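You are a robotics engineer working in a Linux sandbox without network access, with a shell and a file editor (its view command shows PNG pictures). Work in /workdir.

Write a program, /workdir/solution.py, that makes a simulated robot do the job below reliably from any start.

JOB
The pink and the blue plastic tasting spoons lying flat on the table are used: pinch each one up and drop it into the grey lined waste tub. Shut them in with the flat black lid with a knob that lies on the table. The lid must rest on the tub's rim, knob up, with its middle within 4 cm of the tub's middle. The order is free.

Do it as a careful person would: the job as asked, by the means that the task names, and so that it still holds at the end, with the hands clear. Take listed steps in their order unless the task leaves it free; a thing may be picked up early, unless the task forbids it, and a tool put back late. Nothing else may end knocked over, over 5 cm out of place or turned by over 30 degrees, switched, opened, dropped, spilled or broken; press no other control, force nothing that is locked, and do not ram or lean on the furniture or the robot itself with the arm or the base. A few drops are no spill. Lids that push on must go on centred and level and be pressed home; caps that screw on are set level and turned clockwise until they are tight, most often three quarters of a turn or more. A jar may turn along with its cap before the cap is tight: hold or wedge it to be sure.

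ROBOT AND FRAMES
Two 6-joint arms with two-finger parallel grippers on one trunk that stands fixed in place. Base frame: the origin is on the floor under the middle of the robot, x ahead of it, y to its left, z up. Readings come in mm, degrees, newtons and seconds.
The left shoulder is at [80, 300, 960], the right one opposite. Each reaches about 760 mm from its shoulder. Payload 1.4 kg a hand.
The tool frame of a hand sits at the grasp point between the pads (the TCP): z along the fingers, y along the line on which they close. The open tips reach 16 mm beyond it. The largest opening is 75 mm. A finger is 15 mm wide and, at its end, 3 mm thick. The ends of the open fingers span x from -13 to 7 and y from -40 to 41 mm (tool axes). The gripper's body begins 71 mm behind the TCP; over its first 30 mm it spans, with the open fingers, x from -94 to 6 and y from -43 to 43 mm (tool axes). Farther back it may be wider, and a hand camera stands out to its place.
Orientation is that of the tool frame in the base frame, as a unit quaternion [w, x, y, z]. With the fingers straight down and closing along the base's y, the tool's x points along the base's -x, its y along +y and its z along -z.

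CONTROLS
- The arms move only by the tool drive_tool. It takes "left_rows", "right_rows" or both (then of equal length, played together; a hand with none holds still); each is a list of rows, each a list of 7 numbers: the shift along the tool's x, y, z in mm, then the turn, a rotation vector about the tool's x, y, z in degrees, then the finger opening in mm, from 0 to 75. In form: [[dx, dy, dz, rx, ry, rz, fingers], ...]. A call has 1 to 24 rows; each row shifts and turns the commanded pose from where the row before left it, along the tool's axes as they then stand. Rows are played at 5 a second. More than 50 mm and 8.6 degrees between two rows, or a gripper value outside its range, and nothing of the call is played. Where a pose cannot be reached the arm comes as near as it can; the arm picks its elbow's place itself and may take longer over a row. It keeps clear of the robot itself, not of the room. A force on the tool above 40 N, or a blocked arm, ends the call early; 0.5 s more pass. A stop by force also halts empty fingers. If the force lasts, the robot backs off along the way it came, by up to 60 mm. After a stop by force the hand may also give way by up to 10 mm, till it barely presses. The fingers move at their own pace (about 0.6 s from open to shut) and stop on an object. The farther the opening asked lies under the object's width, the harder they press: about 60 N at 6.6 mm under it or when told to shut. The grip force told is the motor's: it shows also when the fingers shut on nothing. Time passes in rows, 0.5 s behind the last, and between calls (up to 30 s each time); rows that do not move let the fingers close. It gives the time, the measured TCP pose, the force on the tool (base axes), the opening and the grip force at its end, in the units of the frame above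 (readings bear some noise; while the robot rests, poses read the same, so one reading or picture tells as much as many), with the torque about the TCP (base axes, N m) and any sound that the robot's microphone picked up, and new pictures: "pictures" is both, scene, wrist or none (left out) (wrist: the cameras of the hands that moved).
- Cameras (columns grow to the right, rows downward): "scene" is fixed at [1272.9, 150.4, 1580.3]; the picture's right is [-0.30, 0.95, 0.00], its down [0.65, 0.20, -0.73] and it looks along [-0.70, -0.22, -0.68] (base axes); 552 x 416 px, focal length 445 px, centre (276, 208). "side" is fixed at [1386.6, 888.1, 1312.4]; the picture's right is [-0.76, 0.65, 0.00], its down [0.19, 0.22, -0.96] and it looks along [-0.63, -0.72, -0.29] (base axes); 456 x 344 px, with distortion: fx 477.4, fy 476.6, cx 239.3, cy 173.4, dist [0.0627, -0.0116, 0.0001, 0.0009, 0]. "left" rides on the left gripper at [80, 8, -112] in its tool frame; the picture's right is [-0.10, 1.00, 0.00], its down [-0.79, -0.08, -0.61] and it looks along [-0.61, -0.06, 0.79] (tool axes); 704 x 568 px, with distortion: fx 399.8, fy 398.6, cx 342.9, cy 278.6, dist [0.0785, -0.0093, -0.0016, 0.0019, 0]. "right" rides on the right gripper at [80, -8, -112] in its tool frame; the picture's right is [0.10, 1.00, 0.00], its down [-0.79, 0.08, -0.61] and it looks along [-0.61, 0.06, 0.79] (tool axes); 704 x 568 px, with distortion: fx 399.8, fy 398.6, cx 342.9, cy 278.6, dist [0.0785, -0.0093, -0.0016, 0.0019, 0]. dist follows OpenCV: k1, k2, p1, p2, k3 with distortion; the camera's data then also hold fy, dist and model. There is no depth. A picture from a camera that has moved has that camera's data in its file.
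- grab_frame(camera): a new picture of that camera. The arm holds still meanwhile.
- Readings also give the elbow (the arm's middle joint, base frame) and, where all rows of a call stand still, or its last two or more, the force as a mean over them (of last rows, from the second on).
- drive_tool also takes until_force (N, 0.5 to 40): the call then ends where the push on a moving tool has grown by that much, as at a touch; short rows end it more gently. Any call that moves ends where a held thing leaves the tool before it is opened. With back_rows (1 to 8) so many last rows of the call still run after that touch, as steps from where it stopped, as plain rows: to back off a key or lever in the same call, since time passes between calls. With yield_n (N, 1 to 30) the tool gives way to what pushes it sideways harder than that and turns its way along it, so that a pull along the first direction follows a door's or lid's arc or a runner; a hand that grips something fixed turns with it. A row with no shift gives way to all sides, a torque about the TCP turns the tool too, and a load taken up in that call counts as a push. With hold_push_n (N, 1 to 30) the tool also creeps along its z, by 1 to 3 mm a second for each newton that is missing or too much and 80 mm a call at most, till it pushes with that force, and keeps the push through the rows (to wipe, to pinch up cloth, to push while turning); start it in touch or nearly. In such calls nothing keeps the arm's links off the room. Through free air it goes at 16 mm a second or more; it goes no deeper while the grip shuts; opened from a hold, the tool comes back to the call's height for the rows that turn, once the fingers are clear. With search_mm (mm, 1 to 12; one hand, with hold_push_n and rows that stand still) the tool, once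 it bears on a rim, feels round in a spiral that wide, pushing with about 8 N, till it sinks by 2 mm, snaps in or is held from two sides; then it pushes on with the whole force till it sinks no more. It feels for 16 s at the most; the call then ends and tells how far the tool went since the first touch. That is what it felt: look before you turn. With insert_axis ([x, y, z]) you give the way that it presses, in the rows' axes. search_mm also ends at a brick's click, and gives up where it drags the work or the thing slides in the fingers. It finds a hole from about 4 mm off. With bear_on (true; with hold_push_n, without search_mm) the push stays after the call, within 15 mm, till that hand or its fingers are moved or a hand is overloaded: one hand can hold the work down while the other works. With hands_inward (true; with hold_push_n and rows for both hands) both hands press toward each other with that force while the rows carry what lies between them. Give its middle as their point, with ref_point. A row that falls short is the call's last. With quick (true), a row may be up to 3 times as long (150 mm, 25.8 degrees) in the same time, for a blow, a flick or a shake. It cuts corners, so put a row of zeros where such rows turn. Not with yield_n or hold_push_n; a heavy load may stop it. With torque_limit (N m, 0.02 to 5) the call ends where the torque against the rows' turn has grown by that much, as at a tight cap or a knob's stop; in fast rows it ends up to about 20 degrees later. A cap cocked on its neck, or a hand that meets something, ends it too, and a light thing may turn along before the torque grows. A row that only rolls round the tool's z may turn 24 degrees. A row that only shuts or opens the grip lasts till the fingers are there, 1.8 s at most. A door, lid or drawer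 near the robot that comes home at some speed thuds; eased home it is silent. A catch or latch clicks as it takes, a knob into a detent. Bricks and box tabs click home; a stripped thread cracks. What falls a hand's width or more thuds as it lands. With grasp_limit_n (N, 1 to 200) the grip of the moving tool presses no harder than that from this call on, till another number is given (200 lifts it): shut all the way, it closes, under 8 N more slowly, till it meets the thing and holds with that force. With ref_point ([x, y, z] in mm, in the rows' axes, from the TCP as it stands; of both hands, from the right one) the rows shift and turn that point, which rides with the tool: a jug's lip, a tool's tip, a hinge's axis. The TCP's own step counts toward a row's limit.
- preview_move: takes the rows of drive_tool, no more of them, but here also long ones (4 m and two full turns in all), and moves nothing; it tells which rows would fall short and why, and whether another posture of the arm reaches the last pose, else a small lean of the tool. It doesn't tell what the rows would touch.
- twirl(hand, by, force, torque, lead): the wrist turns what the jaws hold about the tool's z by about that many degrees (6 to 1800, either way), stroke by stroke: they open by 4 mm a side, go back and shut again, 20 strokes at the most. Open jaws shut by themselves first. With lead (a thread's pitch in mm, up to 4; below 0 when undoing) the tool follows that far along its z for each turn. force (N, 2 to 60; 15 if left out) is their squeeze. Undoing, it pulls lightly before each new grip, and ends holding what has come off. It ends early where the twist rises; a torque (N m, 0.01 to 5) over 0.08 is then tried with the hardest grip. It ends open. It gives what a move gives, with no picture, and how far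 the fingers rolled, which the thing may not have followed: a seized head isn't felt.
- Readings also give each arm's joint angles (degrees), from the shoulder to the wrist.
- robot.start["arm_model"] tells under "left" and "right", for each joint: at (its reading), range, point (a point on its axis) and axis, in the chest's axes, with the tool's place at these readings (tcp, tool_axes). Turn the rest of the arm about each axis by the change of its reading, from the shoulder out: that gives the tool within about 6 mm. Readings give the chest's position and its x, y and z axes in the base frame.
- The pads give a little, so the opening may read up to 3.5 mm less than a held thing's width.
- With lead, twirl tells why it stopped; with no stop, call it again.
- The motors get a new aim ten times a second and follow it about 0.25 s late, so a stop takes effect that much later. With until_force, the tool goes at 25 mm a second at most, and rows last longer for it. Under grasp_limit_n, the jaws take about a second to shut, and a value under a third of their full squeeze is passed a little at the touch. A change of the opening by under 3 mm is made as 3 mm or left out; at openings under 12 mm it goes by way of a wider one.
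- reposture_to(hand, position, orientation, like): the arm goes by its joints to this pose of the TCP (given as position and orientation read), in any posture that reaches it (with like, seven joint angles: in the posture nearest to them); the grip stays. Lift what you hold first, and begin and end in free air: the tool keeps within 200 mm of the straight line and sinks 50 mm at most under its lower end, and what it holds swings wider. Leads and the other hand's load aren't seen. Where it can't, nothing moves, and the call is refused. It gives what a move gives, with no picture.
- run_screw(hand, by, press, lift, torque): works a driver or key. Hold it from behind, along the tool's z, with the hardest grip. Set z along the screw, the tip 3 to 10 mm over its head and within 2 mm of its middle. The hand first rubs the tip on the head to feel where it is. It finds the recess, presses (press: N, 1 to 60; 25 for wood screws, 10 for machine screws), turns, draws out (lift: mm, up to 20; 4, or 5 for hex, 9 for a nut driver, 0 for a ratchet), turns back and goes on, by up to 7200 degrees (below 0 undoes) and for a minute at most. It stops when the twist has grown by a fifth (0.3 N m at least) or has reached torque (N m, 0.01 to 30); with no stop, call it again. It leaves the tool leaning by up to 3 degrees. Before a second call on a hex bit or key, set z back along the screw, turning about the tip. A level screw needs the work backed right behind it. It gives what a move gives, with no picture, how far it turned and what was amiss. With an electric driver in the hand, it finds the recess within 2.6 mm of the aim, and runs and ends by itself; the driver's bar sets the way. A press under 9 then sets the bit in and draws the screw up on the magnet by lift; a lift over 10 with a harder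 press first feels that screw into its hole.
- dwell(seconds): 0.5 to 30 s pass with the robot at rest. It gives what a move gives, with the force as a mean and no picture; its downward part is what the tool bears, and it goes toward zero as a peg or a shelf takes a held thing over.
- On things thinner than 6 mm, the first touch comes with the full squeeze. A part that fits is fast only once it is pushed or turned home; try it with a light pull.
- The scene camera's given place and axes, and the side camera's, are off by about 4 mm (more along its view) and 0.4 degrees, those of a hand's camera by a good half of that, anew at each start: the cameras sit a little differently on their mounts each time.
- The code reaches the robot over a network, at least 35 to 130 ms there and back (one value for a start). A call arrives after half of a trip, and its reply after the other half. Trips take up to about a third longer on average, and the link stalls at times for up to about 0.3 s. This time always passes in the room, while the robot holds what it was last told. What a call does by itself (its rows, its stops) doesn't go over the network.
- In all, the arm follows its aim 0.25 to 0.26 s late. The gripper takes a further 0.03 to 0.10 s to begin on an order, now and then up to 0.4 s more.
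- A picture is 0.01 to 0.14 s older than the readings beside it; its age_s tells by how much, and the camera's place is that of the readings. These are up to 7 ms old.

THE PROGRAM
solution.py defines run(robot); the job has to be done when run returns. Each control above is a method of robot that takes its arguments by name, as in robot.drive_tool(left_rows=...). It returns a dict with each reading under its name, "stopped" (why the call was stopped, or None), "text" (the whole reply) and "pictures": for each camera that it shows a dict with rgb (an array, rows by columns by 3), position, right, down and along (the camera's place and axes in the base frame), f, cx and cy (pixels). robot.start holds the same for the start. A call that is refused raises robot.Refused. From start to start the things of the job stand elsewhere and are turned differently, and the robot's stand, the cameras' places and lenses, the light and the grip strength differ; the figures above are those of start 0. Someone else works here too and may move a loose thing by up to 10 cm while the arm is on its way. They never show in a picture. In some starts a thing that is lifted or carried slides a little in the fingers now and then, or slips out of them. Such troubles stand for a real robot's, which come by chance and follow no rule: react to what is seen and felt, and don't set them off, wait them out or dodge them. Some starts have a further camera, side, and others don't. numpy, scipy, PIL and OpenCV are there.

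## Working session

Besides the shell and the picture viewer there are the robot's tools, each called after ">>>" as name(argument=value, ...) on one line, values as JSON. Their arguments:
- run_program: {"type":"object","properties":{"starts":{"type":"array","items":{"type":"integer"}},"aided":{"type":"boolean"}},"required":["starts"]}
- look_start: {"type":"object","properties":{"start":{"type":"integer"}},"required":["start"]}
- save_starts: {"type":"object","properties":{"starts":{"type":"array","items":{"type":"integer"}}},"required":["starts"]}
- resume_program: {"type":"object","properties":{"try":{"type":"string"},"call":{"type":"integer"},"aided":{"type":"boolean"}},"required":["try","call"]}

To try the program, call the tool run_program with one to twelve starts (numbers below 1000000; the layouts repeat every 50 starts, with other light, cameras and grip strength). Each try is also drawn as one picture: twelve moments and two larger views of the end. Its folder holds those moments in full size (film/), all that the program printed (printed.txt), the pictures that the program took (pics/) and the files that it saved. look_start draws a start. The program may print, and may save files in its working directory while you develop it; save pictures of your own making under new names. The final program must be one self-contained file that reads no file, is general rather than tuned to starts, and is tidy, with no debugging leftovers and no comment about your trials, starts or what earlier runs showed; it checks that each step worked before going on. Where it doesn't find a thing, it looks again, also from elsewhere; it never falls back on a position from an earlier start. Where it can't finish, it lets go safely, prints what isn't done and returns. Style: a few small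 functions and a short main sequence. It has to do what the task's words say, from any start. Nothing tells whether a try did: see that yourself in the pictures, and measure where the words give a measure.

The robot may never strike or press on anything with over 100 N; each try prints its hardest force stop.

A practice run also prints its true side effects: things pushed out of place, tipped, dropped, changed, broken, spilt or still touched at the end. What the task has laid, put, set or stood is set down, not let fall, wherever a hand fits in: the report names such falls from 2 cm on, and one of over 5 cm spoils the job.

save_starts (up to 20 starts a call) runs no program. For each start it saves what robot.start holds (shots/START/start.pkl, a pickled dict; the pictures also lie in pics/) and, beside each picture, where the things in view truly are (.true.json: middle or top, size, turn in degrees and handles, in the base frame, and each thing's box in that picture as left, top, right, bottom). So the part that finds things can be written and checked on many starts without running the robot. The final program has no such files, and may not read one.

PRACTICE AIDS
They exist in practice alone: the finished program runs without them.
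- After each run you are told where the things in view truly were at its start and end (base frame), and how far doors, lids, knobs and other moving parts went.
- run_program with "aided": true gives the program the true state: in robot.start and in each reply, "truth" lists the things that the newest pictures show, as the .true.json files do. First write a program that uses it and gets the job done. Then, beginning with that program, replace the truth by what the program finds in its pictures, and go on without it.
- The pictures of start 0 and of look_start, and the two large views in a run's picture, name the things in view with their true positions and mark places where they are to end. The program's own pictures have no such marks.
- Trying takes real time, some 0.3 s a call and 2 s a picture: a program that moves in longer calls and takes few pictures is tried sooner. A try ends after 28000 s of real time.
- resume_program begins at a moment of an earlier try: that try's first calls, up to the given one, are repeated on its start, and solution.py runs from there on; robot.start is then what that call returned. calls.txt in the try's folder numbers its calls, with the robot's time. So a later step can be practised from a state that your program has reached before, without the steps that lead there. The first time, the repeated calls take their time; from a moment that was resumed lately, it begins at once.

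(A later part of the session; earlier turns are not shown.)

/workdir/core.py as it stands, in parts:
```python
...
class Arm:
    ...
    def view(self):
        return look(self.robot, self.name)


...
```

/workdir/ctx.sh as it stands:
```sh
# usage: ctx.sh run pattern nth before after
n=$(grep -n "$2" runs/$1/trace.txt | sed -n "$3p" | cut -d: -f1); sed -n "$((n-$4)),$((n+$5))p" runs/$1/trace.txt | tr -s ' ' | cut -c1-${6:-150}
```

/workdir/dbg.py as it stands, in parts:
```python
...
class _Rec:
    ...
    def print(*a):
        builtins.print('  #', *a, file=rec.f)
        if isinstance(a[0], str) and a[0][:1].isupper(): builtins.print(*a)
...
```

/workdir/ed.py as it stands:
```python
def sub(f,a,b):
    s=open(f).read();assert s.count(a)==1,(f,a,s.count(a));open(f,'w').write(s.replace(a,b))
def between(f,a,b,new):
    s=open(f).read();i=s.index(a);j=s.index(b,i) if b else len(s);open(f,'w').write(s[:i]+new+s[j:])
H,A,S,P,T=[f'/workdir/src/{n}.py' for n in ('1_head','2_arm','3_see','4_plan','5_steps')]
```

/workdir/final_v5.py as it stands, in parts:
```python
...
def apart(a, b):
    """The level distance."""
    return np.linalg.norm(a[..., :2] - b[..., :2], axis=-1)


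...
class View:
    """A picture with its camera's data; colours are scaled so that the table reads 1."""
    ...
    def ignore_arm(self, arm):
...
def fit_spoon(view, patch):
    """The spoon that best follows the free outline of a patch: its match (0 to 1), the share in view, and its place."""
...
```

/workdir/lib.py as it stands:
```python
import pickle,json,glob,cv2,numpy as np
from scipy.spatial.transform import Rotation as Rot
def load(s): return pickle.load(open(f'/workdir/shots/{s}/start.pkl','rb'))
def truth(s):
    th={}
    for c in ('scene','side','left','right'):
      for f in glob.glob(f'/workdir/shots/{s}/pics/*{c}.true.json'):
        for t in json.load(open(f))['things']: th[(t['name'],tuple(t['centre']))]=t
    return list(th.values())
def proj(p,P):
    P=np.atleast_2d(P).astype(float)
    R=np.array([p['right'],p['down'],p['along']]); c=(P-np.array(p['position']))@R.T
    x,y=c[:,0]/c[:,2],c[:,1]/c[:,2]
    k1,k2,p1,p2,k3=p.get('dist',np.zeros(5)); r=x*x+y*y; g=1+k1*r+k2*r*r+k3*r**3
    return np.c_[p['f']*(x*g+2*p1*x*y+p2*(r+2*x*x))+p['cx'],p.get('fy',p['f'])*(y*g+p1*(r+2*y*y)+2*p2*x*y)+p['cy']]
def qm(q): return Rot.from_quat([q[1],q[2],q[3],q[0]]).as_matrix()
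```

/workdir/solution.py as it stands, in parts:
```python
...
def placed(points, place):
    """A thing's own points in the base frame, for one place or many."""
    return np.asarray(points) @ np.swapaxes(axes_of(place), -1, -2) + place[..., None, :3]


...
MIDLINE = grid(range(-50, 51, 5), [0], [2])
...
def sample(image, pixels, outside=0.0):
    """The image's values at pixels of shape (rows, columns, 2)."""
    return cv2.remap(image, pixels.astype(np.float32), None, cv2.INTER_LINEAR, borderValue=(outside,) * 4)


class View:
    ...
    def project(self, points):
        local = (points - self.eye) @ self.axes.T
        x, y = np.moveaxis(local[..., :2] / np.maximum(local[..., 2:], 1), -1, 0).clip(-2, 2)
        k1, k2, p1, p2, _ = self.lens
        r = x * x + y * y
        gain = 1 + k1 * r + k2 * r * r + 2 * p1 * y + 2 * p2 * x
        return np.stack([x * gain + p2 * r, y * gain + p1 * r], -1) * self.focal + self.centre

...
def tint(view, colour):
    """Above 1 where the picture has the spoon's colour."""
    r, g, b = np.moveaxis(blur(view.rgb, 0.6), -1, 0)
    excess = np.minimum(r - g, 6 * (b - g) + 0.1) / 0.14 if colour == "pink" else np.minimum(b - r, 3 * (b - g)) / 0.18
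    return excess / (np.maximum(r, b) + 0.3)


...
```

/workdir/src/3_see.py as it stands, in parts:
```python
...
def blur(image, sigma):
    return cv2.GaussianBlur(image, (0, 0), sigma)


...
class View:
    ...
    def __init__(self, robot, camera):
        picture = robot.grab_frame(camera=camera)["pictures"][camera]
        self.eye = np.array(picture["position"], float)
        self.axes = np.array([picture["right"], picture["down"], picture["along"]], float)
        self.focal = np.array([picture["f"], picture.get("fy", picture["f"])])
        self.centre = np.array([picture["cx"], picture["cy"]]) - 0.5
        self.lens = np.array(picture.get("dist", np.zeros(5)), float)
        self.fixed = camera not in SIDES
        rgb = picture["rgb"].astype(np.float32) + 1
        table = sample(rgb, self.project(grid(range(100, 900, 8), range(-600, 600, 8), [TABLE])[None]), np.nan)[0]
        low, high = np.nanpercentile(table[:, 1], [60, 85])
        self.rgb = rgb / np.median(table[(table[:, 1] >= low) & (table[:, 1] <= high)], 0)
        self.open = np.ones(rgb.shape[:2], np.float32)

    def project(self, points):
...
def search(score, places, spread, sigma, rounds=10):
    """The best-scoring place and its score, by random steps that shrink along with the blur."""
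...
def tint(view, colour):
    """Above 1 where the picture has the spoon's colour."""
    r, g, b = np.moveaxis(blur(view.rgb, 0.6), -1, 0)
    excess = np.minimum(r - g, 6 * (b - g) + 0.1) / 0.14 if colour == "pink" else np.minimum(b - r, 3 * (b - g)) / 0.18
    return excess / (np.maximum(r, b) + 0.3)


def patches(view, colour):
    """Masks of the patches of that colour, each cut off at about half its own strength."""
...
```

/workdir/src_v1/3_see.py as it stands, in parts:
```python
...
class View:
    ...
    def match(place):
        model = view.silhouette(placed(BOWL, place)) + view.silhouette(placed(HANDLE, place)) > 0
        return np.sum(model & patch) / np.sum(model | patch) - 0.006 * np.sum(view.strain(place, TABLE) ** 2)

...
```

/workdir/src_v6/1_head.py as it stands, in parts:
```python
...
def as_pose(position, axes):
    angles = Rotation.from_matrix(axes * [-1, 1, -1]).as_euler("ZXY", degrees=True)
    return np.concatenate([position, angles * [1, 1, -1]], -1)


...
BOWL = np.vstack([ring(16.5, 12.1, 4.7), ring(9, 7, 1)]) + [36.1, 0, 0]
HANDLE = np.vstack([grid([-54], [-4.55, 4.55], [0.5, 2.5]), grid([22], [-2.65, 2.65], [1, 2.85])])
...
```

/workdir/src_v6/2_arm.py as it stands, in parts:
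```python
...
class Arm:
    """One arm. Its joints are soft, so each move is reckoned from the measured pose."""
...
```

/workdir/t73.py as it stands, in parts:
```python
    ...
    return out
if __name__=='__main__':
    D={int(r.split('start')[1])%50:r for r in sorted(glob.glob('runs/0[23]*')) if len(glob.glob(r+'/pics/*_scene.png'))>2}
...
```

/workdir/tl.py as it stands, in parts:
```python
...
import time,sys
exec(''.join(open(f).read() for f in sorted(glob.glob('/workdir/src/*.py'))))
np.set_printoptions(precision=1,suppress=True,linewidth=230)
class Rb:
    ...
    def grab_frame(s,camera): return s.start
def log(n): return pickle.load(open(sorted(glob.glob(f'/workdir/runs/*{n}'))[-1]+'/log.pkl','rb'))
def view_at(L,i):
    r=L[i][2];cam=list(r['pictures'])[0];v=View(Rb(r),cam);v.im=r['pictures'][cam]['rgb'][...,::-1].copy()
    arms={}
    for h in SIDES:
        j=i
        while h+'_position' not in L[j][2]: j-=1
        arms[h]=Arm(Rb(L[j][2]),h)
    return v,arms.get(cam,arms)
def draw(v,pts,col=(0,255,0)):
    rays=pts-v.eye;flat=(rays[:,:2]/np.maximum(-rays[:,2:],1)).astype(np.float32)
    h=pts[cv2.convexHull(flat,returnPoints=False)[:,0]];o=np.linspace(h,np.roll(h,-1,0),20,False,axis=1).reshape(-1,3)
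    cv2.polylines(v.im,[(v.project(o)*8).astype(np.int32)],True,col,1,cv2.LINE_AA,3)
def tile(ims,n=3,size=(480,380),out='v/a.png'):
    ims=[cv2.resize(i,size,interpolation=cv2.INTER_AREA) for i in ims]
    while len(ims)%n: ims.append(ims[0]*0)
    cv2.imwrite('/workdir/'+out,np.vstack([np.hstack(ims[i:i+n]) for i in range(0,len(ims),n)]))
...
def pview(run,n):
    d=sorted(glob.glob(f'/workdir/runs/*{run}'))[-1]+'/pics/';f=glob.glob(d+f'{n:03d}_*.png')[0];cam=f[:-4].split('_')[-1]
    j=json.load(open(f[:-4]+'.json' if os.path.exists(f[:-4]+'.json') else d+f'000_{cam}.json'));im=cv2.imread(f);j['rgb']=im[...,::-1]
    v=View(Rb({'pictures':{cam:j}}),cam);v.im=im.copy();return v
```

View /workdir/v/a.png

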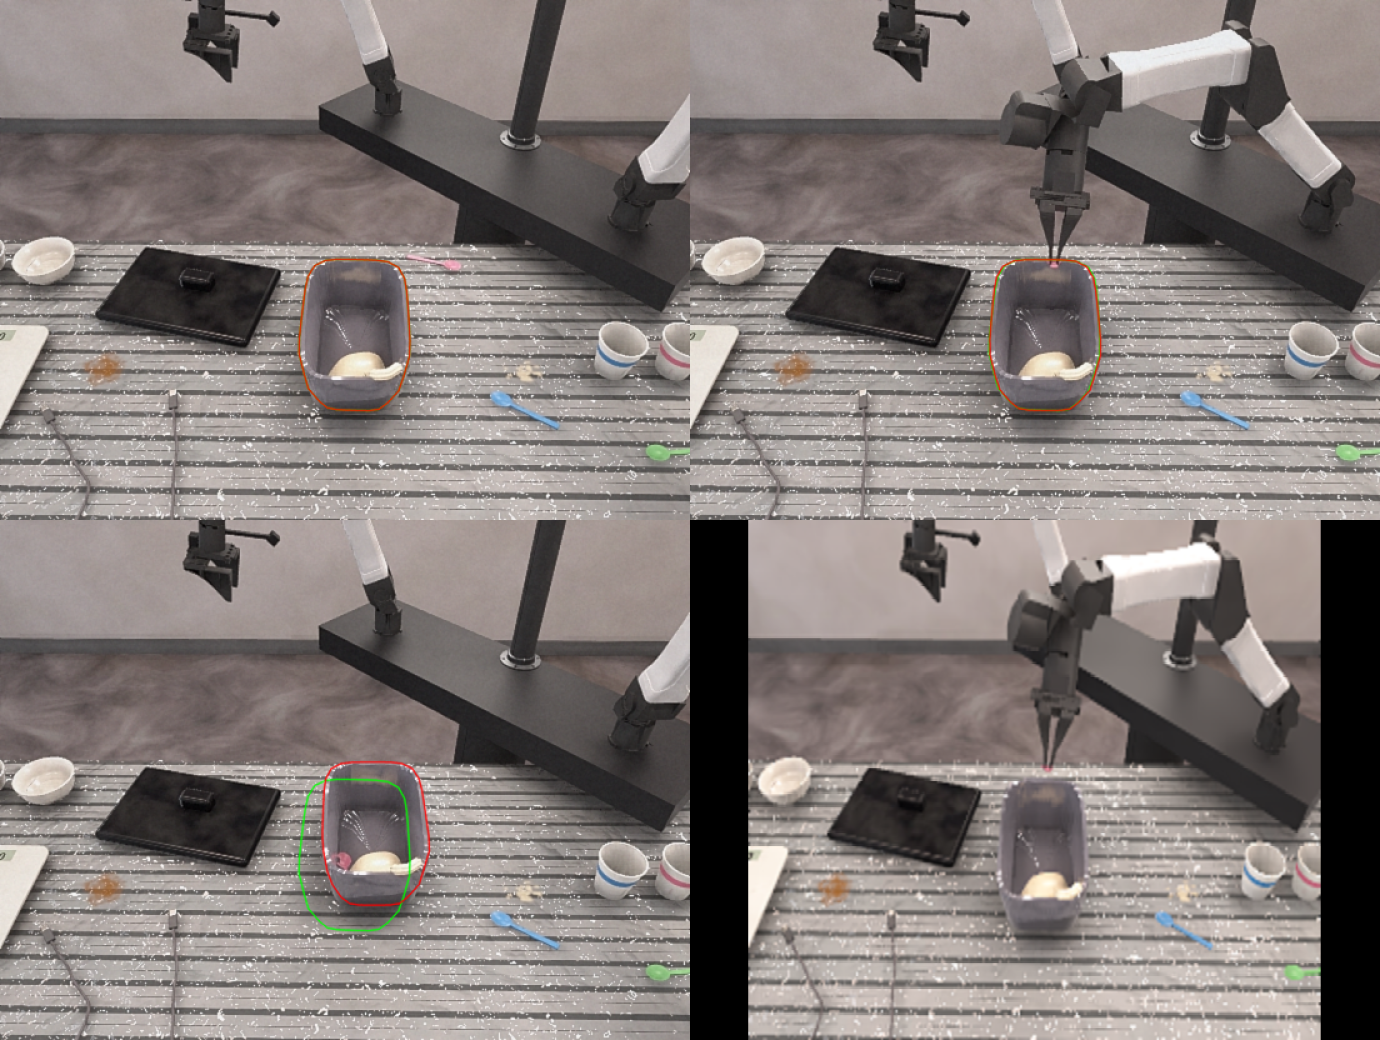

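>>> run_program(starts=[885378,101634], aided=true)

```text
start 885378: the program ran to its end; ended at 279 s after 173 calls; force stops 0; side effects: none; picture: runs/037_start885378/film.png
truly, at the start (base frame, mm): tasting spoon middle [302.0, 54.0, 752.0], turned 117.0 degrees; lined waste tub middle [578.0, 111.0, 810.0], turned 45.0 degrees; tasting spoon middle [466.0, 369.0, 752.0], turned -76.0 degrees; chocolate hopper lid middle [696.0, -197.0, 774.0], turned 32.0 degrees; blue striped paper cup middle [293.0, 421.0, 786.0], turned 105.0 degrees; pink striped paper cup middle [223.0, 491.0, 786.0], turned 55.0 degrees; tasting spoon middle [362.0, 567.0, 752.0], turned -40.0 degrees; paper cup middle [152.0, 562.0, 786.0], turned 5.0 degrees; small white ice cream cup middle [718.0, 484.0, 804.0], turned -100.0 degrees; green striped paper cup middle [230.0, 640.0, 786.0], turned -155.0 degrees
truly, at the end (base frame, mm): tasting spoon middle [564.0, 97.0, 756.0], turned -18.0 degrees; lined waste tub middle [578.0, 111.0, 810.0], turned 45.0 degrees; tasting spoon middle [629.0, 107.0, 760.0], turned -136.0 degrees; chocolate hopper lid middle [564.0, 93.0, 883.0], turned 135.0 degrees; green striped paper cup middle [230.0, 640.0, 786.0], turned -155.0 degrees; pink striped paper cup middle [223.0, 491.0, 786.0], turned 55.0 degrees; tasting spoon middle [362.0, 567.0, 752.0], turned -40.0 degrees; blue striped paper cup middle [293.0, 421.0, 786.0], turned 105.0 degrees; paper cup middle [152.0, 562.0, 786.0], turned 5.0 degrees; paper cup middle [163.0, 714.0, 786.0], turned 155.0 degrees; paper cup middle [85.0, 636.0, 786.0], turned -45.0 degrees; serving tray middle [322.0, 817.0, 758.0], turned -43.0 degrees; small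 white ice cream cup middle [718.0, 484.0, 804.0], turned -100.0 degrees
truly, parts that move: kitchen scale tare button slides from 0 (shut) to 2 (open) mm: -0 at the start, -0 to -0 on the way, -0 at the end
Pinch pink left [-10. 180.   0.   4.] 6.4
Pinch blue left [-10. 180.   0.   4.] 6.6
Drag [17.  5.] [-63.4  16.7  33.8 -26.4  -0.   24. ] [-60. -40.]
Carry right 3 [-90.  -0.  48.] 0
Knob right 31.7 [ 0.5 -3.4  2.5] 0.87
Done: both spoons are in the tub and the lid is on it.
calls 174

start 101634: the program ran to its end; ended at 637 s after 386 calls; force stops 0; side effects: none; picture: runs/037_start101634/film.png
truly, at the start (base frame, mm): tasting spoon middle [516.0, 229.0, 752.0], turned -14.0 degrees; lined waste tub middle [543.0, 41.0, 810.0], turned 0.0 degrees; tasting spoon middle [783.0, 312.0, 752.0], turned -131.0 degrees; chocolate hopper lid middle [597.0, -306.0, 774.0], turned -171.0 degrees; sundae bowl middle [540.0, -570.0, 773.0], turned -90.0 degrees; blue striped paper cup middle [755.0, 440.0, 786.0], turned 60.0 degrees; pink striped paper cup middle [755.0, 540.0, 786.0], turned 10.0 degrees; sundae bowl middle [540.0, -705.0, 773.0], turned -90.0 degrees
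truly, at the end (base frame, mm): tasting spoon middle [542.0, 30.0, 756.0], turned -68.0 degrees; lined waste tub middle [543.0, 41.0, 810.0], turned 0.0 degrees; tasting spoon middle [531.0, 2.0, 759.0], turned 178.0 degrees; chocolate hopper lid middle [540.0, 45.0, 884.0], turned -88.0 degrees; sundae bowl middle [540.0, -570.0, 773.0], turned -90.0 degrees; sundae bowl middle [540.0, -705.0, 773.0], turned -90.0 degrees
truly, parts that move: kitchen scale tare button slides from 0 (shut) to 2 (open) mm: -0 at the start, -0 to -0 on the way, -0 at the end
Trouble: the pink spoon is not in the left hand
Slide pink left [-36.  75. -18.   0.] [ 20. 160.]
Trouble: the pink spoon is not where it was seen
Trouble: the pink spoon is not where it was seen
Trouble: the pink spoon is not where it was seen
Pinch pink left [  6. -14.   0.   0.] 5.5
Trouble: the blue spoon is not where it was seen
Trouble: the blue spoon is not where it was seen
Trouble: the blue spoon is not where it was seen
Slide blue left [  36. -135.  -42.    6.] [-180.  -20.]
Pinch blue left [-10. 180.   0.  16.] 6.4
Drag [8. 3.] [  39.3  -14.9   34.3 -189.6    0.     8. ] [-60.   0.]
Carry right 2 [90.  0. 44.] 0
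Knob right 31.6 [-0.4 -0.   0. ] 0.92
Done: both spoons are in the tub and the lid is on it.
calls 387
```

```bash
cd /workdir; sed -n 38,52p runs/036_start885378/calls.txt; ls runs/036_start885378; sh ctx.sh 037_start885378 "Pinch pink" 1 0 18 140; grep -h "TRUE e tub" runs/*/trace.txt | wc -l; for f in runs/*/trace.txt; do python3 - "$f" <<'E'
import re,sys,numpy as np
T=re.findall(r'TRUE e tub \[(.*?)\] (\S+)',open(sys.argv[1]).read())
if T:
    P=np.array([[float(x) for x in a.split(',')]+[float(b)] for a,b in T])
    if np.abs(P-P[0]).max()>6: print(sys.argv[1],(P-P[0])[1:,[0,1,3]].tolist())
E
done
```

```text
38 65.8 s drive_tool
39 68.0 s drive_tool
40 70.7 s drive_tool
41 76.1 s drive_tool
42 77.3 s drive_tool
43 77.3 s grab_frame
44 79.4 s drive_tool
45 80.8 s drive_tool
46 82.1 s drive_tool
47 83.3 s drive_tool
48 87.9 s drive_tool
49 87.9 s grab_frame
50 88.5 s grab_frame
51 88.5 s grab_frame
52 89.1 s grab_frame
calls.txt
film
film.png
pics
printed.txt
solution.py
 # Pinch pink left [-10. 180. 0. 4.] 6.4
36 t=63 l n=3 [312. 55.7 767.2 -65.3 -0.2 0.3] w=6.4 g=60 F=[-1.2, 1.2, 1.4] 
37 t=64 l n=3 [309.7 58.6 768.4 -65.2 -0.5 -0.5] w=6.4 g=60 F=[0.1, -0.7, -3.1] 
38 t=65 l n=3 [308.2 59.9 773.3 -65.2 -0.7 -0.8] w=6.4 g=60 F=[0.8, -0.6, -2.7] 
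39 t=67 l n=8 [309. 60.4 824.7 -65.2 -0.6 -0.9] w=6.4 g=60 F=[0.4, -0.6, -1.8] 
40 t=70 l n=7 [293. 78.5 959.4 -65.4 -0.4 -0.8] w=6.4 g=60 F=[-0.3, -0.4, -2.2] 
41 t=76 l n=24 [554.5 104.4 976.5 38.9 -1.5 42.4] w=6.4 g=60 F=[7.3, -5.1, 1.8] 
42 t=77 l n=3 [555.5 107.8 959. 40.2 0.3 41.6] w=6.4 g=60 F=[-3.3, 2.1, -0.6] 
43 grab_frame scene TRUE spoon [553.0, 103.0, 946.0] -135.0 39;
 # tub [567.3 102.3 750. 45.7 0. 0. ] 0.65 [0.65]
44 t=79 l n=6 [569.2 102. 901.8 40.3 -0.5 42. ] w=6.4 g=60 F=[-2.3, -0.1, 1.6] 
45 t=80 l n=3 [569.5 103.8 896. 40.3 0.1 42.3] w=40.5 g=0 F=[0.7, -1.0, 0.3] ['heard: thud']
46 t=82 l n=5 [557.6 109.9 947.9 40.2 1.5 41.7] w=40.5 g=0 F=[11.8, -7.1, 1.3] 
47 t=87 l n=20 [310.6 558.2 956.9 46.3 -1.1 10.1] w=40.5 g=0 F=[-2.8, -3.8, -1.8] 
48 grab_frame scene TRUE spoon [564.0, 98.0, 756.0] -17.0 179;
 # tub [566.3 101.4 750. 44.3 0. 0. ] 0.69 [0.69]
49 grab_frame scene
50 grab_frame scene
 # tub [566.8 101.6 750. 45.6 0. 0. ] 0.67 [0.67]
131
runs/009_start10/trace.txt [[0.0, 1.0, 0.0], [-2.0, 9.0, -3.0], [-2.0, 8.0, -3.0]]
runs/026_start85/trace.txt [[28.0, 77.0, 10.0], [35.0, 68.0, 3.0], [19.0, 58.0, 4.0], [17.0, 59.0, 4.0], [20.0, 58.0, 4.0], [103.0, -10.0, 5.0], [107.0, 4.0, 2.0]]
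runs/027_start81/trace.txt [[99.0, -12.0, -1.0]]
runs/027_start86/trace.txt [[5.0, -7.0, -2.0]]
```

```bash
cd /workdir; cat src/1_head.py src/2_arm.py | grep -v DEBUG > solution.py; cat >> solution.py <<'E'

def run(robot):
    np.set_printoptions(precision=1,suppress=True)
    a=Arm(robot,'left');print(a.pose,a.width,robot.start['left_ft_force'],robot.start['left_joint angles'] if 'left_joint angles' in robot.start else '',robot.start['stopped'])
    r=robot.grab_frame(camera='scene');robot.grab_frame(camera='side')
    print([(t['name'],t['centre'],t.get('yaw')) for t in r['truth'] if 'tub' in t['name']])
E
```

```text
(no output)
```

>>> resume_program(try="036_start885378", call=44, aided=true)

```text
start 885378: the program ran to its end; ended at 80 s after 2 calls; force stops 0; side effects: tasting spoon is still touched; picture: runs/038_start885378/film.png
truly, at the start (base frame, mm): tasting spoon middle [302.0, 54.0, 752.0], turned 117.0 degrees; lined waste tub middle [578.0, 111.0, 810.0], turned 45.0 degrees; tasting spoon middle [466.0, 369.0, 752.0], turned -76.0 degrees; chocolate hopper lid middle [696.0, -197.0, 774.0], turned 32.0 degrees; blue striped paper cup middle [293.0, 421.0, 786.0], turned 105.0 degrees; pink striped paper cup middle [223.0, 491.0, 786.0], turned 55.0 degrees; tasting spoon middle [362.0, 567.0, 752.0], turned -40.0 degrees; paper cup middle [152.0, 562.0, 786.0], turned 5.0 degrees; small white ice cream cup middle [718.0, 484.0, 804.0], turned -100.0 degrees; green striped paper cup middle [230.0, 640.0, 786.0], turned -155.0 degrees
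truly, at the end (base frame, mm): tasting spoon middle [567.0, 99.0, 894.0], turned -135.0 degrees; lined waste tub middle [578.0, 111.0, 810.0], turned 45.0 degrees; tasting spoon middle [466.0, 369.0, 752.0], turned -76.0 degrees; chocolate hopper lid middle [696.0, -197.0, 774.0], turned 32.0 degrees; data lead plug middle [843.0, -26.0, 753.0], turned -120.0 degrees; small white ice cream cup middle [718.0, 484.0, 804.0], turned -100.0 degrees; blue striped paper cup middle [293.0, 421.0, 786.0], turned 105.0 degrees
[567.5 103.5 905.4  40.2  -0.2  42.1] 6.4 [2.2, -3.0, 3.0] [28.9, 54.9, 0.0, 45.0, 62.0, 128.8, 62.7] None
[('lined waste tub', [578.0, 111.0, 810.0], 45.0)]
```

>>> resume_program(try="036_start885378", call=47, aided=true)

```text
start 885378: the program ran to its end; ended at 83 s after 2 calls; force stops 0; side effects: waste tub was pushed out of place; picture: runs/039_start885378/film.png
truly, at the start (base frame, mm): tasting spoon middle [302.0, 54.0, 752.0], turned 117.0 degrees; lined waste tub middle [578.0, 111.0, 810.0], turned 45.0 degrees; tasting spoon middle [466.0, 369.0, 752.0], turned -76.0 degrees; chocolate hopper lid middle [696.0, -197.0, 774.0], turned 32.0 degrees; blue striped paper cup middle [293.0, 421.0, 786.0], turned 105.0 degrees; pink striped paper cup middle [223.0, 491.0, 786.0], turned 55.0 degrees; tasting spoon middle [362.0, 567.0, 752.0], turned -40.0 degrees; paper cup middle [152.0, 562.0, 786.0], turned 5.0 degrees; small white ice cream cup middle [718.0, 484.0, 804.0], turned -100.0 degrees; green striped paper cup middle [230.0, 640.0, 786.0], turned -155.0 degrees
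truly, at the end (base frame, mm): tasting spoon middle [591.0, 109.0, 756.0], turned -122.0 degrees; lined waste tub middle [524.0, 101.0, 810.0], turned 45.0 degrees; tasting spoon middle [466.0, 369.0, 752.0], turned -76.0 degrees; chocolate hopper lid middle [696.0, -197.0, 774.0], turned 32.0 degrees; data lead plug middle [843.0, -26.0, 753.0], turned -120.0 degrees; small white ice cream cup middle [718.0, 484.0, 804.0], turned -100.0 degrees; blue striped paper cup middle [293.0, 421.0, 786.0], turned 105.0 degrees
[556.4 109.8 965.6  40.2  -0.8  42.3] 40.5 [4.4, -3.7, 1.2] [28.9, 52.7, 0.0, 35.4, 73.4, 128.8, 62.8] None
[('lined waste tub', [524.0, 101.0, 810.0], 45.0)]
```

```bash
cd /workdir; tail -7 solution.py; ls runs | tail -5
```

```text
def run(robot):
    np.set_printoptions(precision=1,suppress=True)
    a=Arm(robot,'left');print(a.pose,a.width,robot.start['left_ft_force'],robot.start['left_joint angles'] if 'left_joint angles' in robot.start else '',robot.start['stopped'])
    r=robot.grab_frame(camera='scene');robot.grab_frame(camera='side')
    print([(t['name'],t['centre'],t.get('yaw')) for t in r['truth'] if 'tub' in t['name']])
036_start885378
037_start101634
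037_start885378
038_start885378
039_start885378
```

>>> resume_program(try="036_start885378", call=45, aided=true)

```text
start 885378: the program ran to its end; ended at 81 s after 2 calls; force stops 0; side effects: waste tub was pushed out of place; picture: runs/040_start885378/film.png
truly, at the start (base frame, mm): tasting spoon middle [302.0, 54.0, 752.0], turned 117.0 degrees; lined waste tub middle [578.0, 111.0, 810.0], turned 45.0 degrees; tasting spoon middle [466.0, 369.0, 752.0], turned -76.0 degrees; chocolate hopper lid middle [696.0, -197.0, 774.0], turned 32.0 degrees; blue striped paper cup middle [293.0, 421.0, 786.0], turned 105.0 degrees; pink striped paper cup middle [223.0, 491.0, 786.0], turned 55.0 degrees; tasting spoon middle [362.0, 567.0, 752.0], turned -40.0 degrees; paper cup middle [152.0, 562.0, 786.0], turned 5.0 degrees; small white ice cream cup middle [718.0, 484.0, 804.0], turned -100.0 degrees; green striped paper cup middle [230.0, 640.0, 786.0], turned -155.0 degrees
truly, at the end (base frame, mm): tasting spoon middle [591.0, 109.0, 756.0], turned -122.0 degrees; lined waste tub middle [524.0, 101.0, 810.0], turned 45.0 degrees; tasting spoon middle [466.0, 369.0, 752.0], turned -76.0 degrees; chocolate hopper lid middle [696.0, -197.0, 774.0], turned 32.0 degrees; data lead plug middle [843.0, -26.0, 753.0], turned -120.0 degrees; small white ice cream cup middle [718.0, 484.0, 804.0], turned -100.0 degrees; blue striped paper cup middle [293.0, 421.0, 786.0], turned 105.0 degrees
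[566.6 103.8 902.   40.2  -0.   42.1] 40.5 [-0.3, -0.8, 1.5] [28.9, 54.8, 0.0, 46.0, 61.4, 128.8, 62.8] None
[('lined waste tub', [524.0, 101.0, 810.0], 45.0)]
```

>>> resume_program(try="036_start885378", call=46, aided=true)

```text
start 885378: the program ran to its end; ended at 82 s after 2 calls; force stops 0; side effects: waste tub was pushed out of place; picture: runs/041_start885378/film.png
truly, at the start (base frame, mm): tasting spoon middle [302.0, 54.0, 752.0], turned 117.0 degrees; lined waste tub middle [578.0, 111.0, 810.0], turned 45.0 degrees; tasting spoon middle [466.0, 369.0, 752.0], turned -76.0 degrees; chocolate hopper lid middle [696.0, -197.0, 774.0], turned 32.0 degrees; blue striped paper cup middle [293.0, 421.0, 786.0], turned 105.0 degrees; pink striped paper cup middle [223.0, 491.0, 786.0], turned 55.0 degrees; tasting spoon middle [362.0, 567.0, 752.0], turned -40.0 degrees; paper cup middle [152.0, 562.0, 786.0], turned 5.0 degrees; small white ice cream cup middle [718.0, 484.0, 804.0], turned -100.0 degrees; green striped paper cup middle [230.0, 640.0, 786.0], turned -155.0 degrees
truly, at the end (base frame, mm): tasting spoon middle [591.0, 109.0, 756.0], turned -122.0 degrees; lined waste tub middle [524.0, 101.0, 810.0], turned 45.0 degrees; tasting spoon middle [466.0, 369.0, 752.0], turned -76.0 degrees; chocolate hopper lid middle [696.0, -197.0, 774.0], turned 32.0 degrees; data lead plug middle [843.0, -26.0, 753.0], turned -120.0 degrees; blue striped paper cup middle [293.0, 421.0, 786.0], turned 105.0 degrees; small white ice cream cup middle [718.0, 484.0, 804.0], turned -100.0 degrees
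[554.3 110.6 940.6  40.3   1.8  41.4] 40.5 [2.4, -2.0, -1.1] [28.9, 54.3, 0.0, 37.7, 72.2, 128.8, 63.0] None
[('lined waste tub', [524.0, 101.0, 810.0], 45.0)]
```

```bash
cd /workdir; cp final_v5.py solution.py; python3 - <<'E'
from tl import *
ims=[]
for cam in ('scene','side'):
  for R in ('038','040'):
    f=sorted(glob.glob(f'runs/{R}_start885378/pics/*_{cam}.png'))[-1];v=pview(R+'_start885378',int(os.path.basename(f)[:3]))
    c=v.project(np.array([540,100,880.]));r=95 if cam=='scene' else 80
    im=cv2.resize(cv2.getRectSubPix(v.im,(2*r,2*r),tuple(map(float,c))),(360,360),interpolation=cv2.INTER_CUBIC);cv2.putText(im,R+' '+os.path.basename(f),(4,18),0,.6,(0,255,255),2);ims.append(im)
tile(ims,4,(360,360))
E
```

```text
(no output)
```

View /workdir/v/a.png

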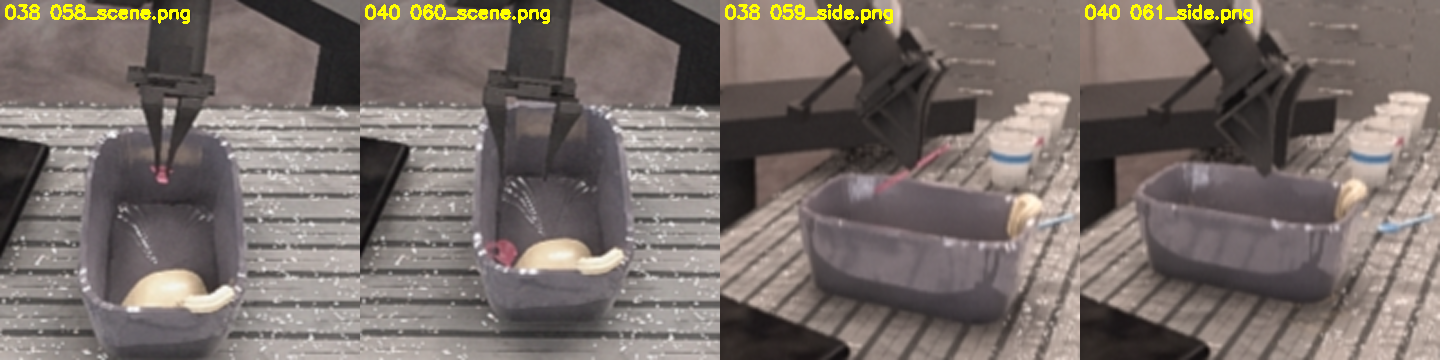

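```bash
cd /workdir; grep -B2 "# spoon" runs/037_start101634/trace.txt | grep -v "^--" | grep -B1 -A1 "grab_frame left" | grep -v "^--" | tr -s ' ' | cut -c1-80 | paste - - - | sed 's/w=.*grab_frame left//' | cut -c1-170; python3 - <<'E'
from tl import *
R='036_start101634';ims=[]
for n in (67,88,147,161,178,194):
    v=pview(R,n)
    for p in patches(v,'blue'):
        cs,_=cv2.findContours(p.astype(np.uint8),0,1);cv2.drawContours(v.im,cs,-1,(0,0,255),1)
    cv2.putText(v.im,str(n),(4,28),0,1,(0,255,255),2);ims.append(v.im)
tile(ims)
E
```

```text
15 t=28 l n=8 [511.7 225.3 829.2 -15.1 0.2 4.1] 	 # spoon pink 0.89 [518.3 226.5 756.7 347.9 1.6 0.6]
17 t=31 l n=3 [505.3 228.4 799.7 -12.8 1.7 3.8] 	 # spoon pink 0.93 [509.7 192.2 761.1 343.1 -0.1 2.1]
45 t=73 l n=21 [195.2 167.2 979.9 -44.1 0.2 -9.6] 	 # spoon pink 0 None
47 t=76 l n=8 [353.4 113.9 981.3 -32.6 0.4 4.9] 	 # spoon pink 0.86 [500.9 143.8 760.9 326.5 1.2 2.3]
53 t=92 l n=3 [452.3 184. 836.1 40.8 -19.9 2. ] 	 # spoon pink 0.93 [498.8 148.1 757.5 326.5 2.5 1.4]
55 t=95 l n=4 [457.2 178.3 805.5 40.6 -19.2 2.2] 	 # spoon pink 0.93 [497.8 147.3 756.4 326.3 2.3 1.7]
103 t=163 l n=9 [530.1 297. 832.6 -19.4 3.3 0.3] 	 # spoon pink 0.39 [518.8 311.4 756.7 328.7 1.2 2.2]
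113 t=186 l n=9 [519.5 310.1 834.5 -48.1 -2.5 0.5] 	 # spoon pink 0.49 [520.7 311.4 751.3 329.4 0.6 3. ]
124 t=209 l n=3 [464.1 341. 815.9 -26.6 -3.1 36. ] 	 # spoon pink 0.65 [ 715. -347. 785.1 105.5 -3.7 -1.7]
135 t=234 l n=8 [525.8 298. 834. -54.7 3. 0.3] 	 # spoon pink 0.83 [521. 310.5 756.8 328.5 0.8 -0.6]
137 t=236 l n=4 [529. 303.6 806.5 -46.3 1.1 -1. ] 	 # spoon pink 0.84 [519. 313.3 757.7 328.7 1.2 -2.2]
171 t=293 l n=8 [707.6 287.6 810.7 -71. 42.3 24.2] 	 # spoon blue 0.55 [885.8 285. 699.6 58.7 13.7 3.7]
186 t=320 l n=8 [707.8 268.1 806.7 49.4 -36. 36. ] 	 # spoon blue 0.87 [781.3 311.4 763.2 231.2 4.1 -1.4]
188 t=322 l n=3 [718.5 274.5 790.9 50. -39.5 37.5] 	 # spoon blue 0.69 [774.6 312.1 764.5 230.3 9. -1.5]
201 t=348 l n=8 [ 708.7 284.6 813.7 -100.9 42. 0.2] 	 # spoon blue 0.16 [785.3 208.7 721.8 253.4 -6.1 0.1]
216 t=376 l n=3 [706.2 276.3 804.5 94.6 -48.2 -0.4] 	 # spoon blue 0.79 [785.7 318.2 757.4 230.2 1.1 -0.9]
218 t=379 l n=4 [726.4 286.6 791.9 94.9 -43.5 5.9] 	 # spoon blue 0.89 [779.7 311.4 761.5 230.5 1. 0.4]
269 t=452 l n=8 [579.6 276.7 826.9 47.4 -0.2 16.2] 	 # spoon blue 0.94 [581.8 286.4 759.4 229.1 1.7 -0.3]
271 t=454 l n=3 [582.4 285.8 807.2 48.8 -0.8 16.3] 	 # spoon blue 0.84 [581.7 288.3 757.9 229.1 1.7 -0.5]
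301 t=502 l n=21 [192.9 164.9 983.3 -44.7 -0.2 -9.8] 	 # spoon blue 0 None
```

View /workdir/v/a.png

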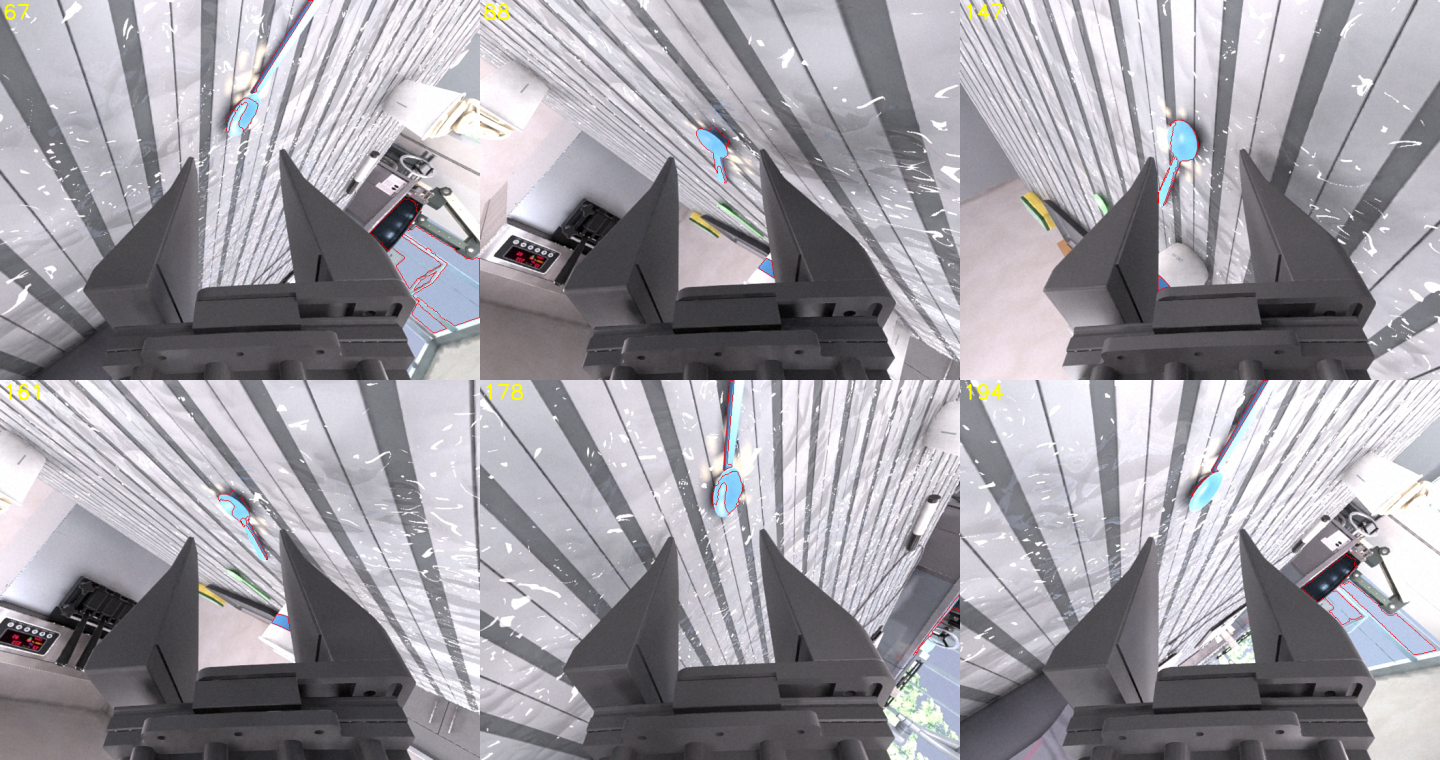

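```bash
cd /workdir; cmp solution.py final_v5.py && echo restored; cat > t74.py <<'E'
from tl import *
np.set_printoptions(precision=2)
def crop(v,col,c,r=130):
    for p in patches(v,col):
        cs,_=cv2.findContours(p.astype(np.uint8),0,1);cv2.drawContours(v.im,cs,-1,(0,160,0),1)
    t=cv2.cvtColor((tint(v,col)*80+60).clip(0,255).astype(np.uint8),cv2.COLOR_GRAY2BGR)
    return [cv2.getRectSubPix(i,(2*r,2*r),tuple(map(float,c))) for i in (v.im,t)]
def vals(v,pl):
    px=v.project(placed(MIDLINE[[3,8,13,17]],pl))[None]
    print(sample(v.im[...,::-1].astype(np.float32),px)[0].round().astype(int).tolist(),sample(v.rgb,px)[0].round(2).astype(float).round(2).tolist())
L=log('037_start101634');ims=[]
for n,col,pl in ((104,'pink',[518.8,311.4,756.7,328.7,1.2,2.2]),(114,'pink',[520.7,311.4,751.3,329.4,.6,3]),(125,'pink',[520.7,311.4,756.3,329.4,.6,0]),(172,'blue',[783,310,761,232,3.7,-1.5]),(189,'blue',[774.6,312.1,764.5,230.3,9,-1.5])):
    v,a=view_at(L,n);pl=np.array(pl);vals(v,pl);ims.append(crop(v,col,v.project(pl[:3])))
tile([i[0] for i in ims]+[i[1] for i in ims],5,(280,280))
E
python3 t74.py
```

```text
restored
[[254, 232, 254], [255, 226, 255], [254, 220, 255], [255, 206, 250]] [[1.55, 1.44, 1.45], [1.55, 1.4, 1.45], [1.55, 1.36, 1.45], [1.55, 1.28, 1.42]]
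[[255, 224, 253], [255, 214, 254], [255, 217, 254], [255, 208, 253]] [[1.91, 1.76, 1.8], [1.91, 1.68, 1.8], [1.92, 1.7, 1.8], [1.92, 1.63, 1.8]]
[[217, 168, 191], [190, 153, 170], [107, 78, 90], [255, 254, 255]] [[1.23, 0.97, 1.06], [1.08, 0.88, 0.94], [0.61, 0.45, 0.5], [1.44, 1.46, 1.41]]
[[200, 245, 255], [134, 190, 235], [77, 123, 175], [204, 255, 255]] [[1.18, 1.45, 1.43], [0.79, 1.13, 1.32], [0.46, 0.73, 0.98], [1.2, 1.51, 1.43]]
[[158, 237, 255], [150, 230, 255], [137, 217, 255], [131, 207, 255]] [[0.79, 1.19, 1.23], [0.75, 1.16, 1.23], [0.68, 1.09, 1.23], [0.65, 1.05, 1.23]]
```

View /workdir/v/a.png

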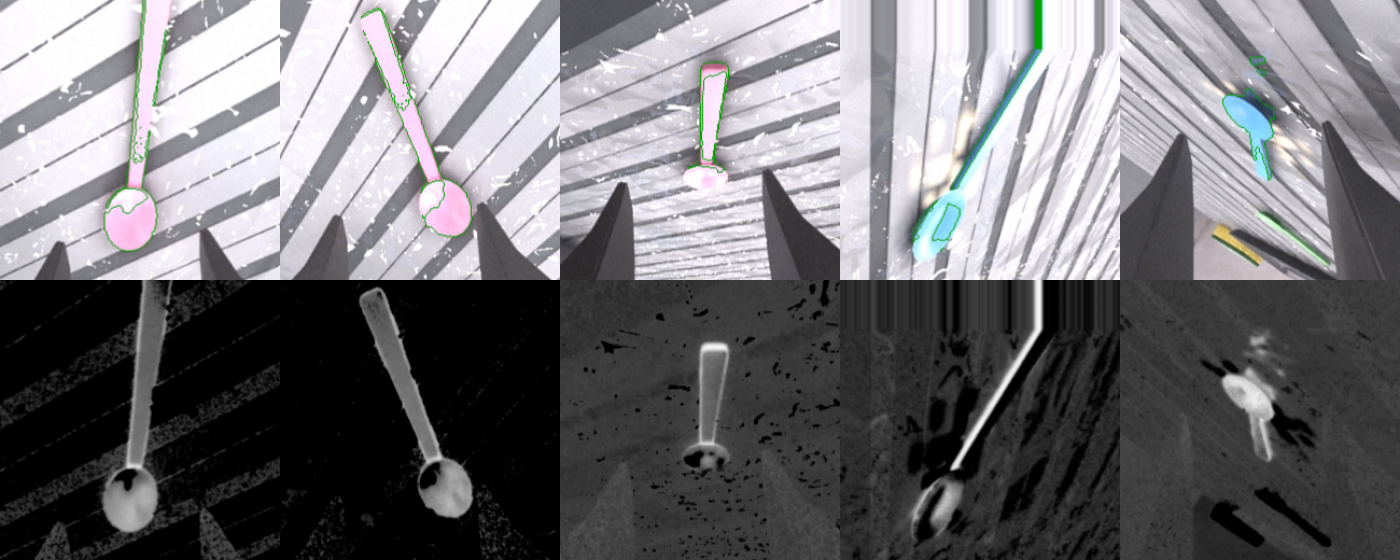

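```bash
cd /workdir; cp -r src src_v7; python3 - <<'E'
from ed import *
sub(S,'''        self.open = np.ones(rgb.shape[:2], np.float32)
''','''        self.burnt = np.clip((rgb - 246) / 7, 0, 1)
        self.open = np.ones(rgb.shape[:2], np.float32)
''')
sub(S,'''    """Above 1 where the picture has the spoon's colour."""
    r, g, b = np.moveaxis(blur(view.rgb, 0.6), -1, 0)
    excess = np.minimum(r - g, 6 * (b - g) + 0.1) / 0.14 if colour == "pink" else np.minimum(b - r, 3 * (b - g)) / 0.18
''','''    """Above 1 where the picture has the spoon's colour. A burnt-out channel is reckoned from the others."""
    r, g, b = np.moveaxis(blur(view.rgb + view.burnt * (view.rgb.max(2, keepdims=True) - view.rgb), 0.6), -1, 0)
    if colour == "pink":
        r = r + view.burnt[..., 0] * np.minimum(3 * (r - g - 0.03), 1.3 * g - r).clip(0)
        excess = np.minimum(r - g, 6 * (b - g) + 0.1) / 0.14
    else:
        b = b + view.burnt[..., 2] * (1.6 * g - 0.6 * r - b).clip(0)
        excess = np.minimum(b - r, 3 * (b - g)) / 0.18
''')
E
cat > t75.py <<'E'
# collect hand pictures in which home_in looked for a spoon
from tl import *
import re
D=[]
for f in sorted(glob.glob('runs/0[23]*/trace.txt')):
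    run=f[5:-10]
    if not os.path.exists(f'runs/{run}/log.pkl') or run[:3] in('026','027','030'): continue
    T=open(f).read().split('\n');L=None
    for a,b,c in zip(T,T[1:],T[2:]):
        m=re.match(r'(\d+) grab_frame (left|right)',b)
        if m and '# spoon' in c and re.search(r'w=4[456]\.',a):
            L=L or log(run);i=int(m[1]);j=i-1
            col=c.split()[2];r=L[i][2];keep={k:v for k,v in L[j][2].items() if k not in('pictures','truth','text')}
            D.append((run,i,col,m[2],{'pictures':{m[2]:r['pictures'][m[2]]}},keep))
print(len(D));pickle.dump(D,open('t75.pkl','wb'))
E
time python3 t75.py; ls -la t75.pkl; nproc
```

```text
280
-rw-r--r-- 1 agent agent 336335723 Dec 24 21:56 t75.pkl
2
real	0m4.681s
user	0m1.518s
sys	0m3.006s
```

```bash
cd /workdir; cat > t76.py <<'E'
from tl import *
import multiprocessing as mp,builtins,types
P=builtins.print
old=types.ModuleType('old');exec(open('final_v5.py').read(),old.__dict__)
new=types.ModuleType('new');exec(''.join(l for f in sorted(glob.glob('src/*.py')) for l in open(f) if '# DEBUG' not in l),new.__dict__)
D=pickle.load(open('t75.pkl','rb'))
def mk(M,k,gain):
    run,i,col,cam,r,rep=D[k];p=dict(r['pictures'][cam])
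    if gain:
        g=gain/np.percentile(p['rgb'][:230].max(2),90);p['rgb']=(p['rgb']*max(g,1)).clip(0,255).astype(np.uint8)
    v=M.View(Rb({'pictures':{cam:p}}),cam);v.ignore_arm(M.Arm(Rb(rep),cam));v.im=p['rgb'][...,::-1].copy();return v,col,M.Arm(Rb(rep),cam).pose
def one(M,k,gain):
    v,col,pose=mk(M,k,gain)
    F=[M.fit_spoon(v,p) for p in M.patches(v,col)]
    F=[np.r_[m,pl] for m,s,pl in F if s>.3 and apart(pl,pose)<150]
    return max(F,key=lambda f:f[0],default=np.zeros(7))
def job(a): return [one(globals()[a[0]],a[1],g) for g in (0,255)]
if __name__=='__main__':
    for n in sys.argv[1:]: np.save(f't76_{n}.npy',mp.Pool(2).map(job,[(n,k) for k in range(len(D))],4))
    O,N=np.load('t76_old.npy'),np.load('t76_new.npy');np.set_printoptions(precision=2)
    for g in (0,1):
        for n,X in (('old',O),('new',N)):
            ok=(X[:,g,0]>.73);both=ok&(O[:,0,0]>.73)
            P('gain',g,n,'ok',ok.sum(),'of',len(ok),'match',np.percentile(X[:,g,0],[5,10,25,50]),'shift',np.percentile(np.linalg.norm((X[:,g]-O[:,0])[both,1:4],axis=1),[50,90,97,100]))
    for k in np.flatnonzero((abs(O[:,0,0]-N[:,0,0])>.06)|(N[:,0,0]<.73)): P(k,*D[k][:3],round(O[k,0,0],2),round(N[k,0,0],2))
E
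time timeout 570 python3 t76.py old new
```

```text
gain 0 old ok 272 of 280 match [0.85 0.89 0.92 0.94] shift [0. 0. 0. 0.]
gain 0 new ok 277 of 280 match [0.88 0.9  0.92 0.94] shift [0.   0.   0.61 2.67]
gain 1 old ok 201 of 280 match [0.31 0.48 0.69 0.87] shift [ 2.25  6.53  8.41 11.29]
gain 1 new ok 275 of 280 match [0.83 0.85 0.88 0.92] shift [ 1.17  6.19  8.84 17.28]
14 020_start27 26 pink 0.0 0.0
202 031_start104 45 pink 0.56 0.56
213 031_start118 54 blue 0.81 0.91
214 031_start118 56 blue 0.85 0.92
263 037_start101634 104 pink 0.39 0.87
264 037_start101634 114 pink 0.49 0.86
265 037_start101634 125 pink 0.2 0.77
266 037_start101634 136 pink 0.83 0.89
267 037_start101634 138 pink 0.84 0.9
268 037_start101634 172 blue 0.0 0.62
270 037_start101634 189 blue 0.69 0.83
271 037_start101634 202 blue 0.16 0.74
272 037_start101634 217 blue 0.79 0.93
275 037_start101634 272 blue 0.84 0.95
real	4m31.861s
user	8m36.200s
sys	0m5.886s
```

```bash
cd /workdir; cat > t77.py <<'E'
from tl import *
class Fake:
    def __init__(s,v):
        s.name='left';s.width=45
        A=np.array([[-0.10,1,0],[-0.79,-0.08,-0.61],[-0.61,-0.06,0.79]]);ax=Rotation.from_matrix(v.axes.T@A).as_matrix()
        s.pose=as_pose(v.eye-ax@[80,8,-112],ax)
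V=[pview('036_start101634',n) for n in (67,86,88,144,147,161,178,194,210,212)];L=log('037_start101634');V+=[view_at(L,n)[0] for n in (172,202)]
ims=[]
for v in V:
    a=Fake(v);v.ignore_arm(a);F=[(fit_spoon(v,p),p) for p in patches(v,'blue')]
    for f,p in F:
        cs,_=cv2.findContours(p.astype(np.uint8),0,1);cv2.drawContours(v.im,cs,-1,(0,0,255),1)
    m,s,pl=max([f for f,p in F if f[1]>.3 and apart(f[2],a.pose)<200],key=lambda f:f[0]);print(round(m,2),round(s,2),pl)
    draw(v,placed(BOWL,pl),(0,130,0));draw(v,placed(HANDLE,pl),(0,130,0))
    im=v.im[20:320,200:500].copy();cv2.putText(im,f'{m:.2f}',(4,22),0,.8,(0,0,0),2);ims.append(im)
tile(ims,4,(330,330))
E
python3 t77.py
```

```text
0.65 1.0 [796.6 296.6 750.4 221.8   1.7   6.5]
0.89 1.0 [784.  313.6 761.9 231.3   4.   -1.4]
0.83 1.0 [780.  315.3 763.1 231.2   3.8  -1. ]
0.93 1.0 [769.5 322.4 760.2 250.6   2.9  -0.7]
0.92 0.9 [768.5 325.9 759.9 250.2   3.6   0.5]
0.9 1.0 [772.7 323.8 760.3 251.3   2.6  -0.6]
0.81 0.76 [771.8 315.8 758.3 250.4   3.5   0.8]
0.77 0.86 [777.  313.7 756.8 247.7   2.5   2. ]
0.92 1.0 [771.9 324.8 759.9 251.1   2.6  -0.7]
0.92 1.0 [770.1 324.2 760.  250.8   2.5  -0.6]
0.62 0.9 [786.5 306.4 759.4 232.    3.5  -1.3]
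0.74 0.76 [782.5 309.6 760.6 231.5   1.8  -0.9]
```

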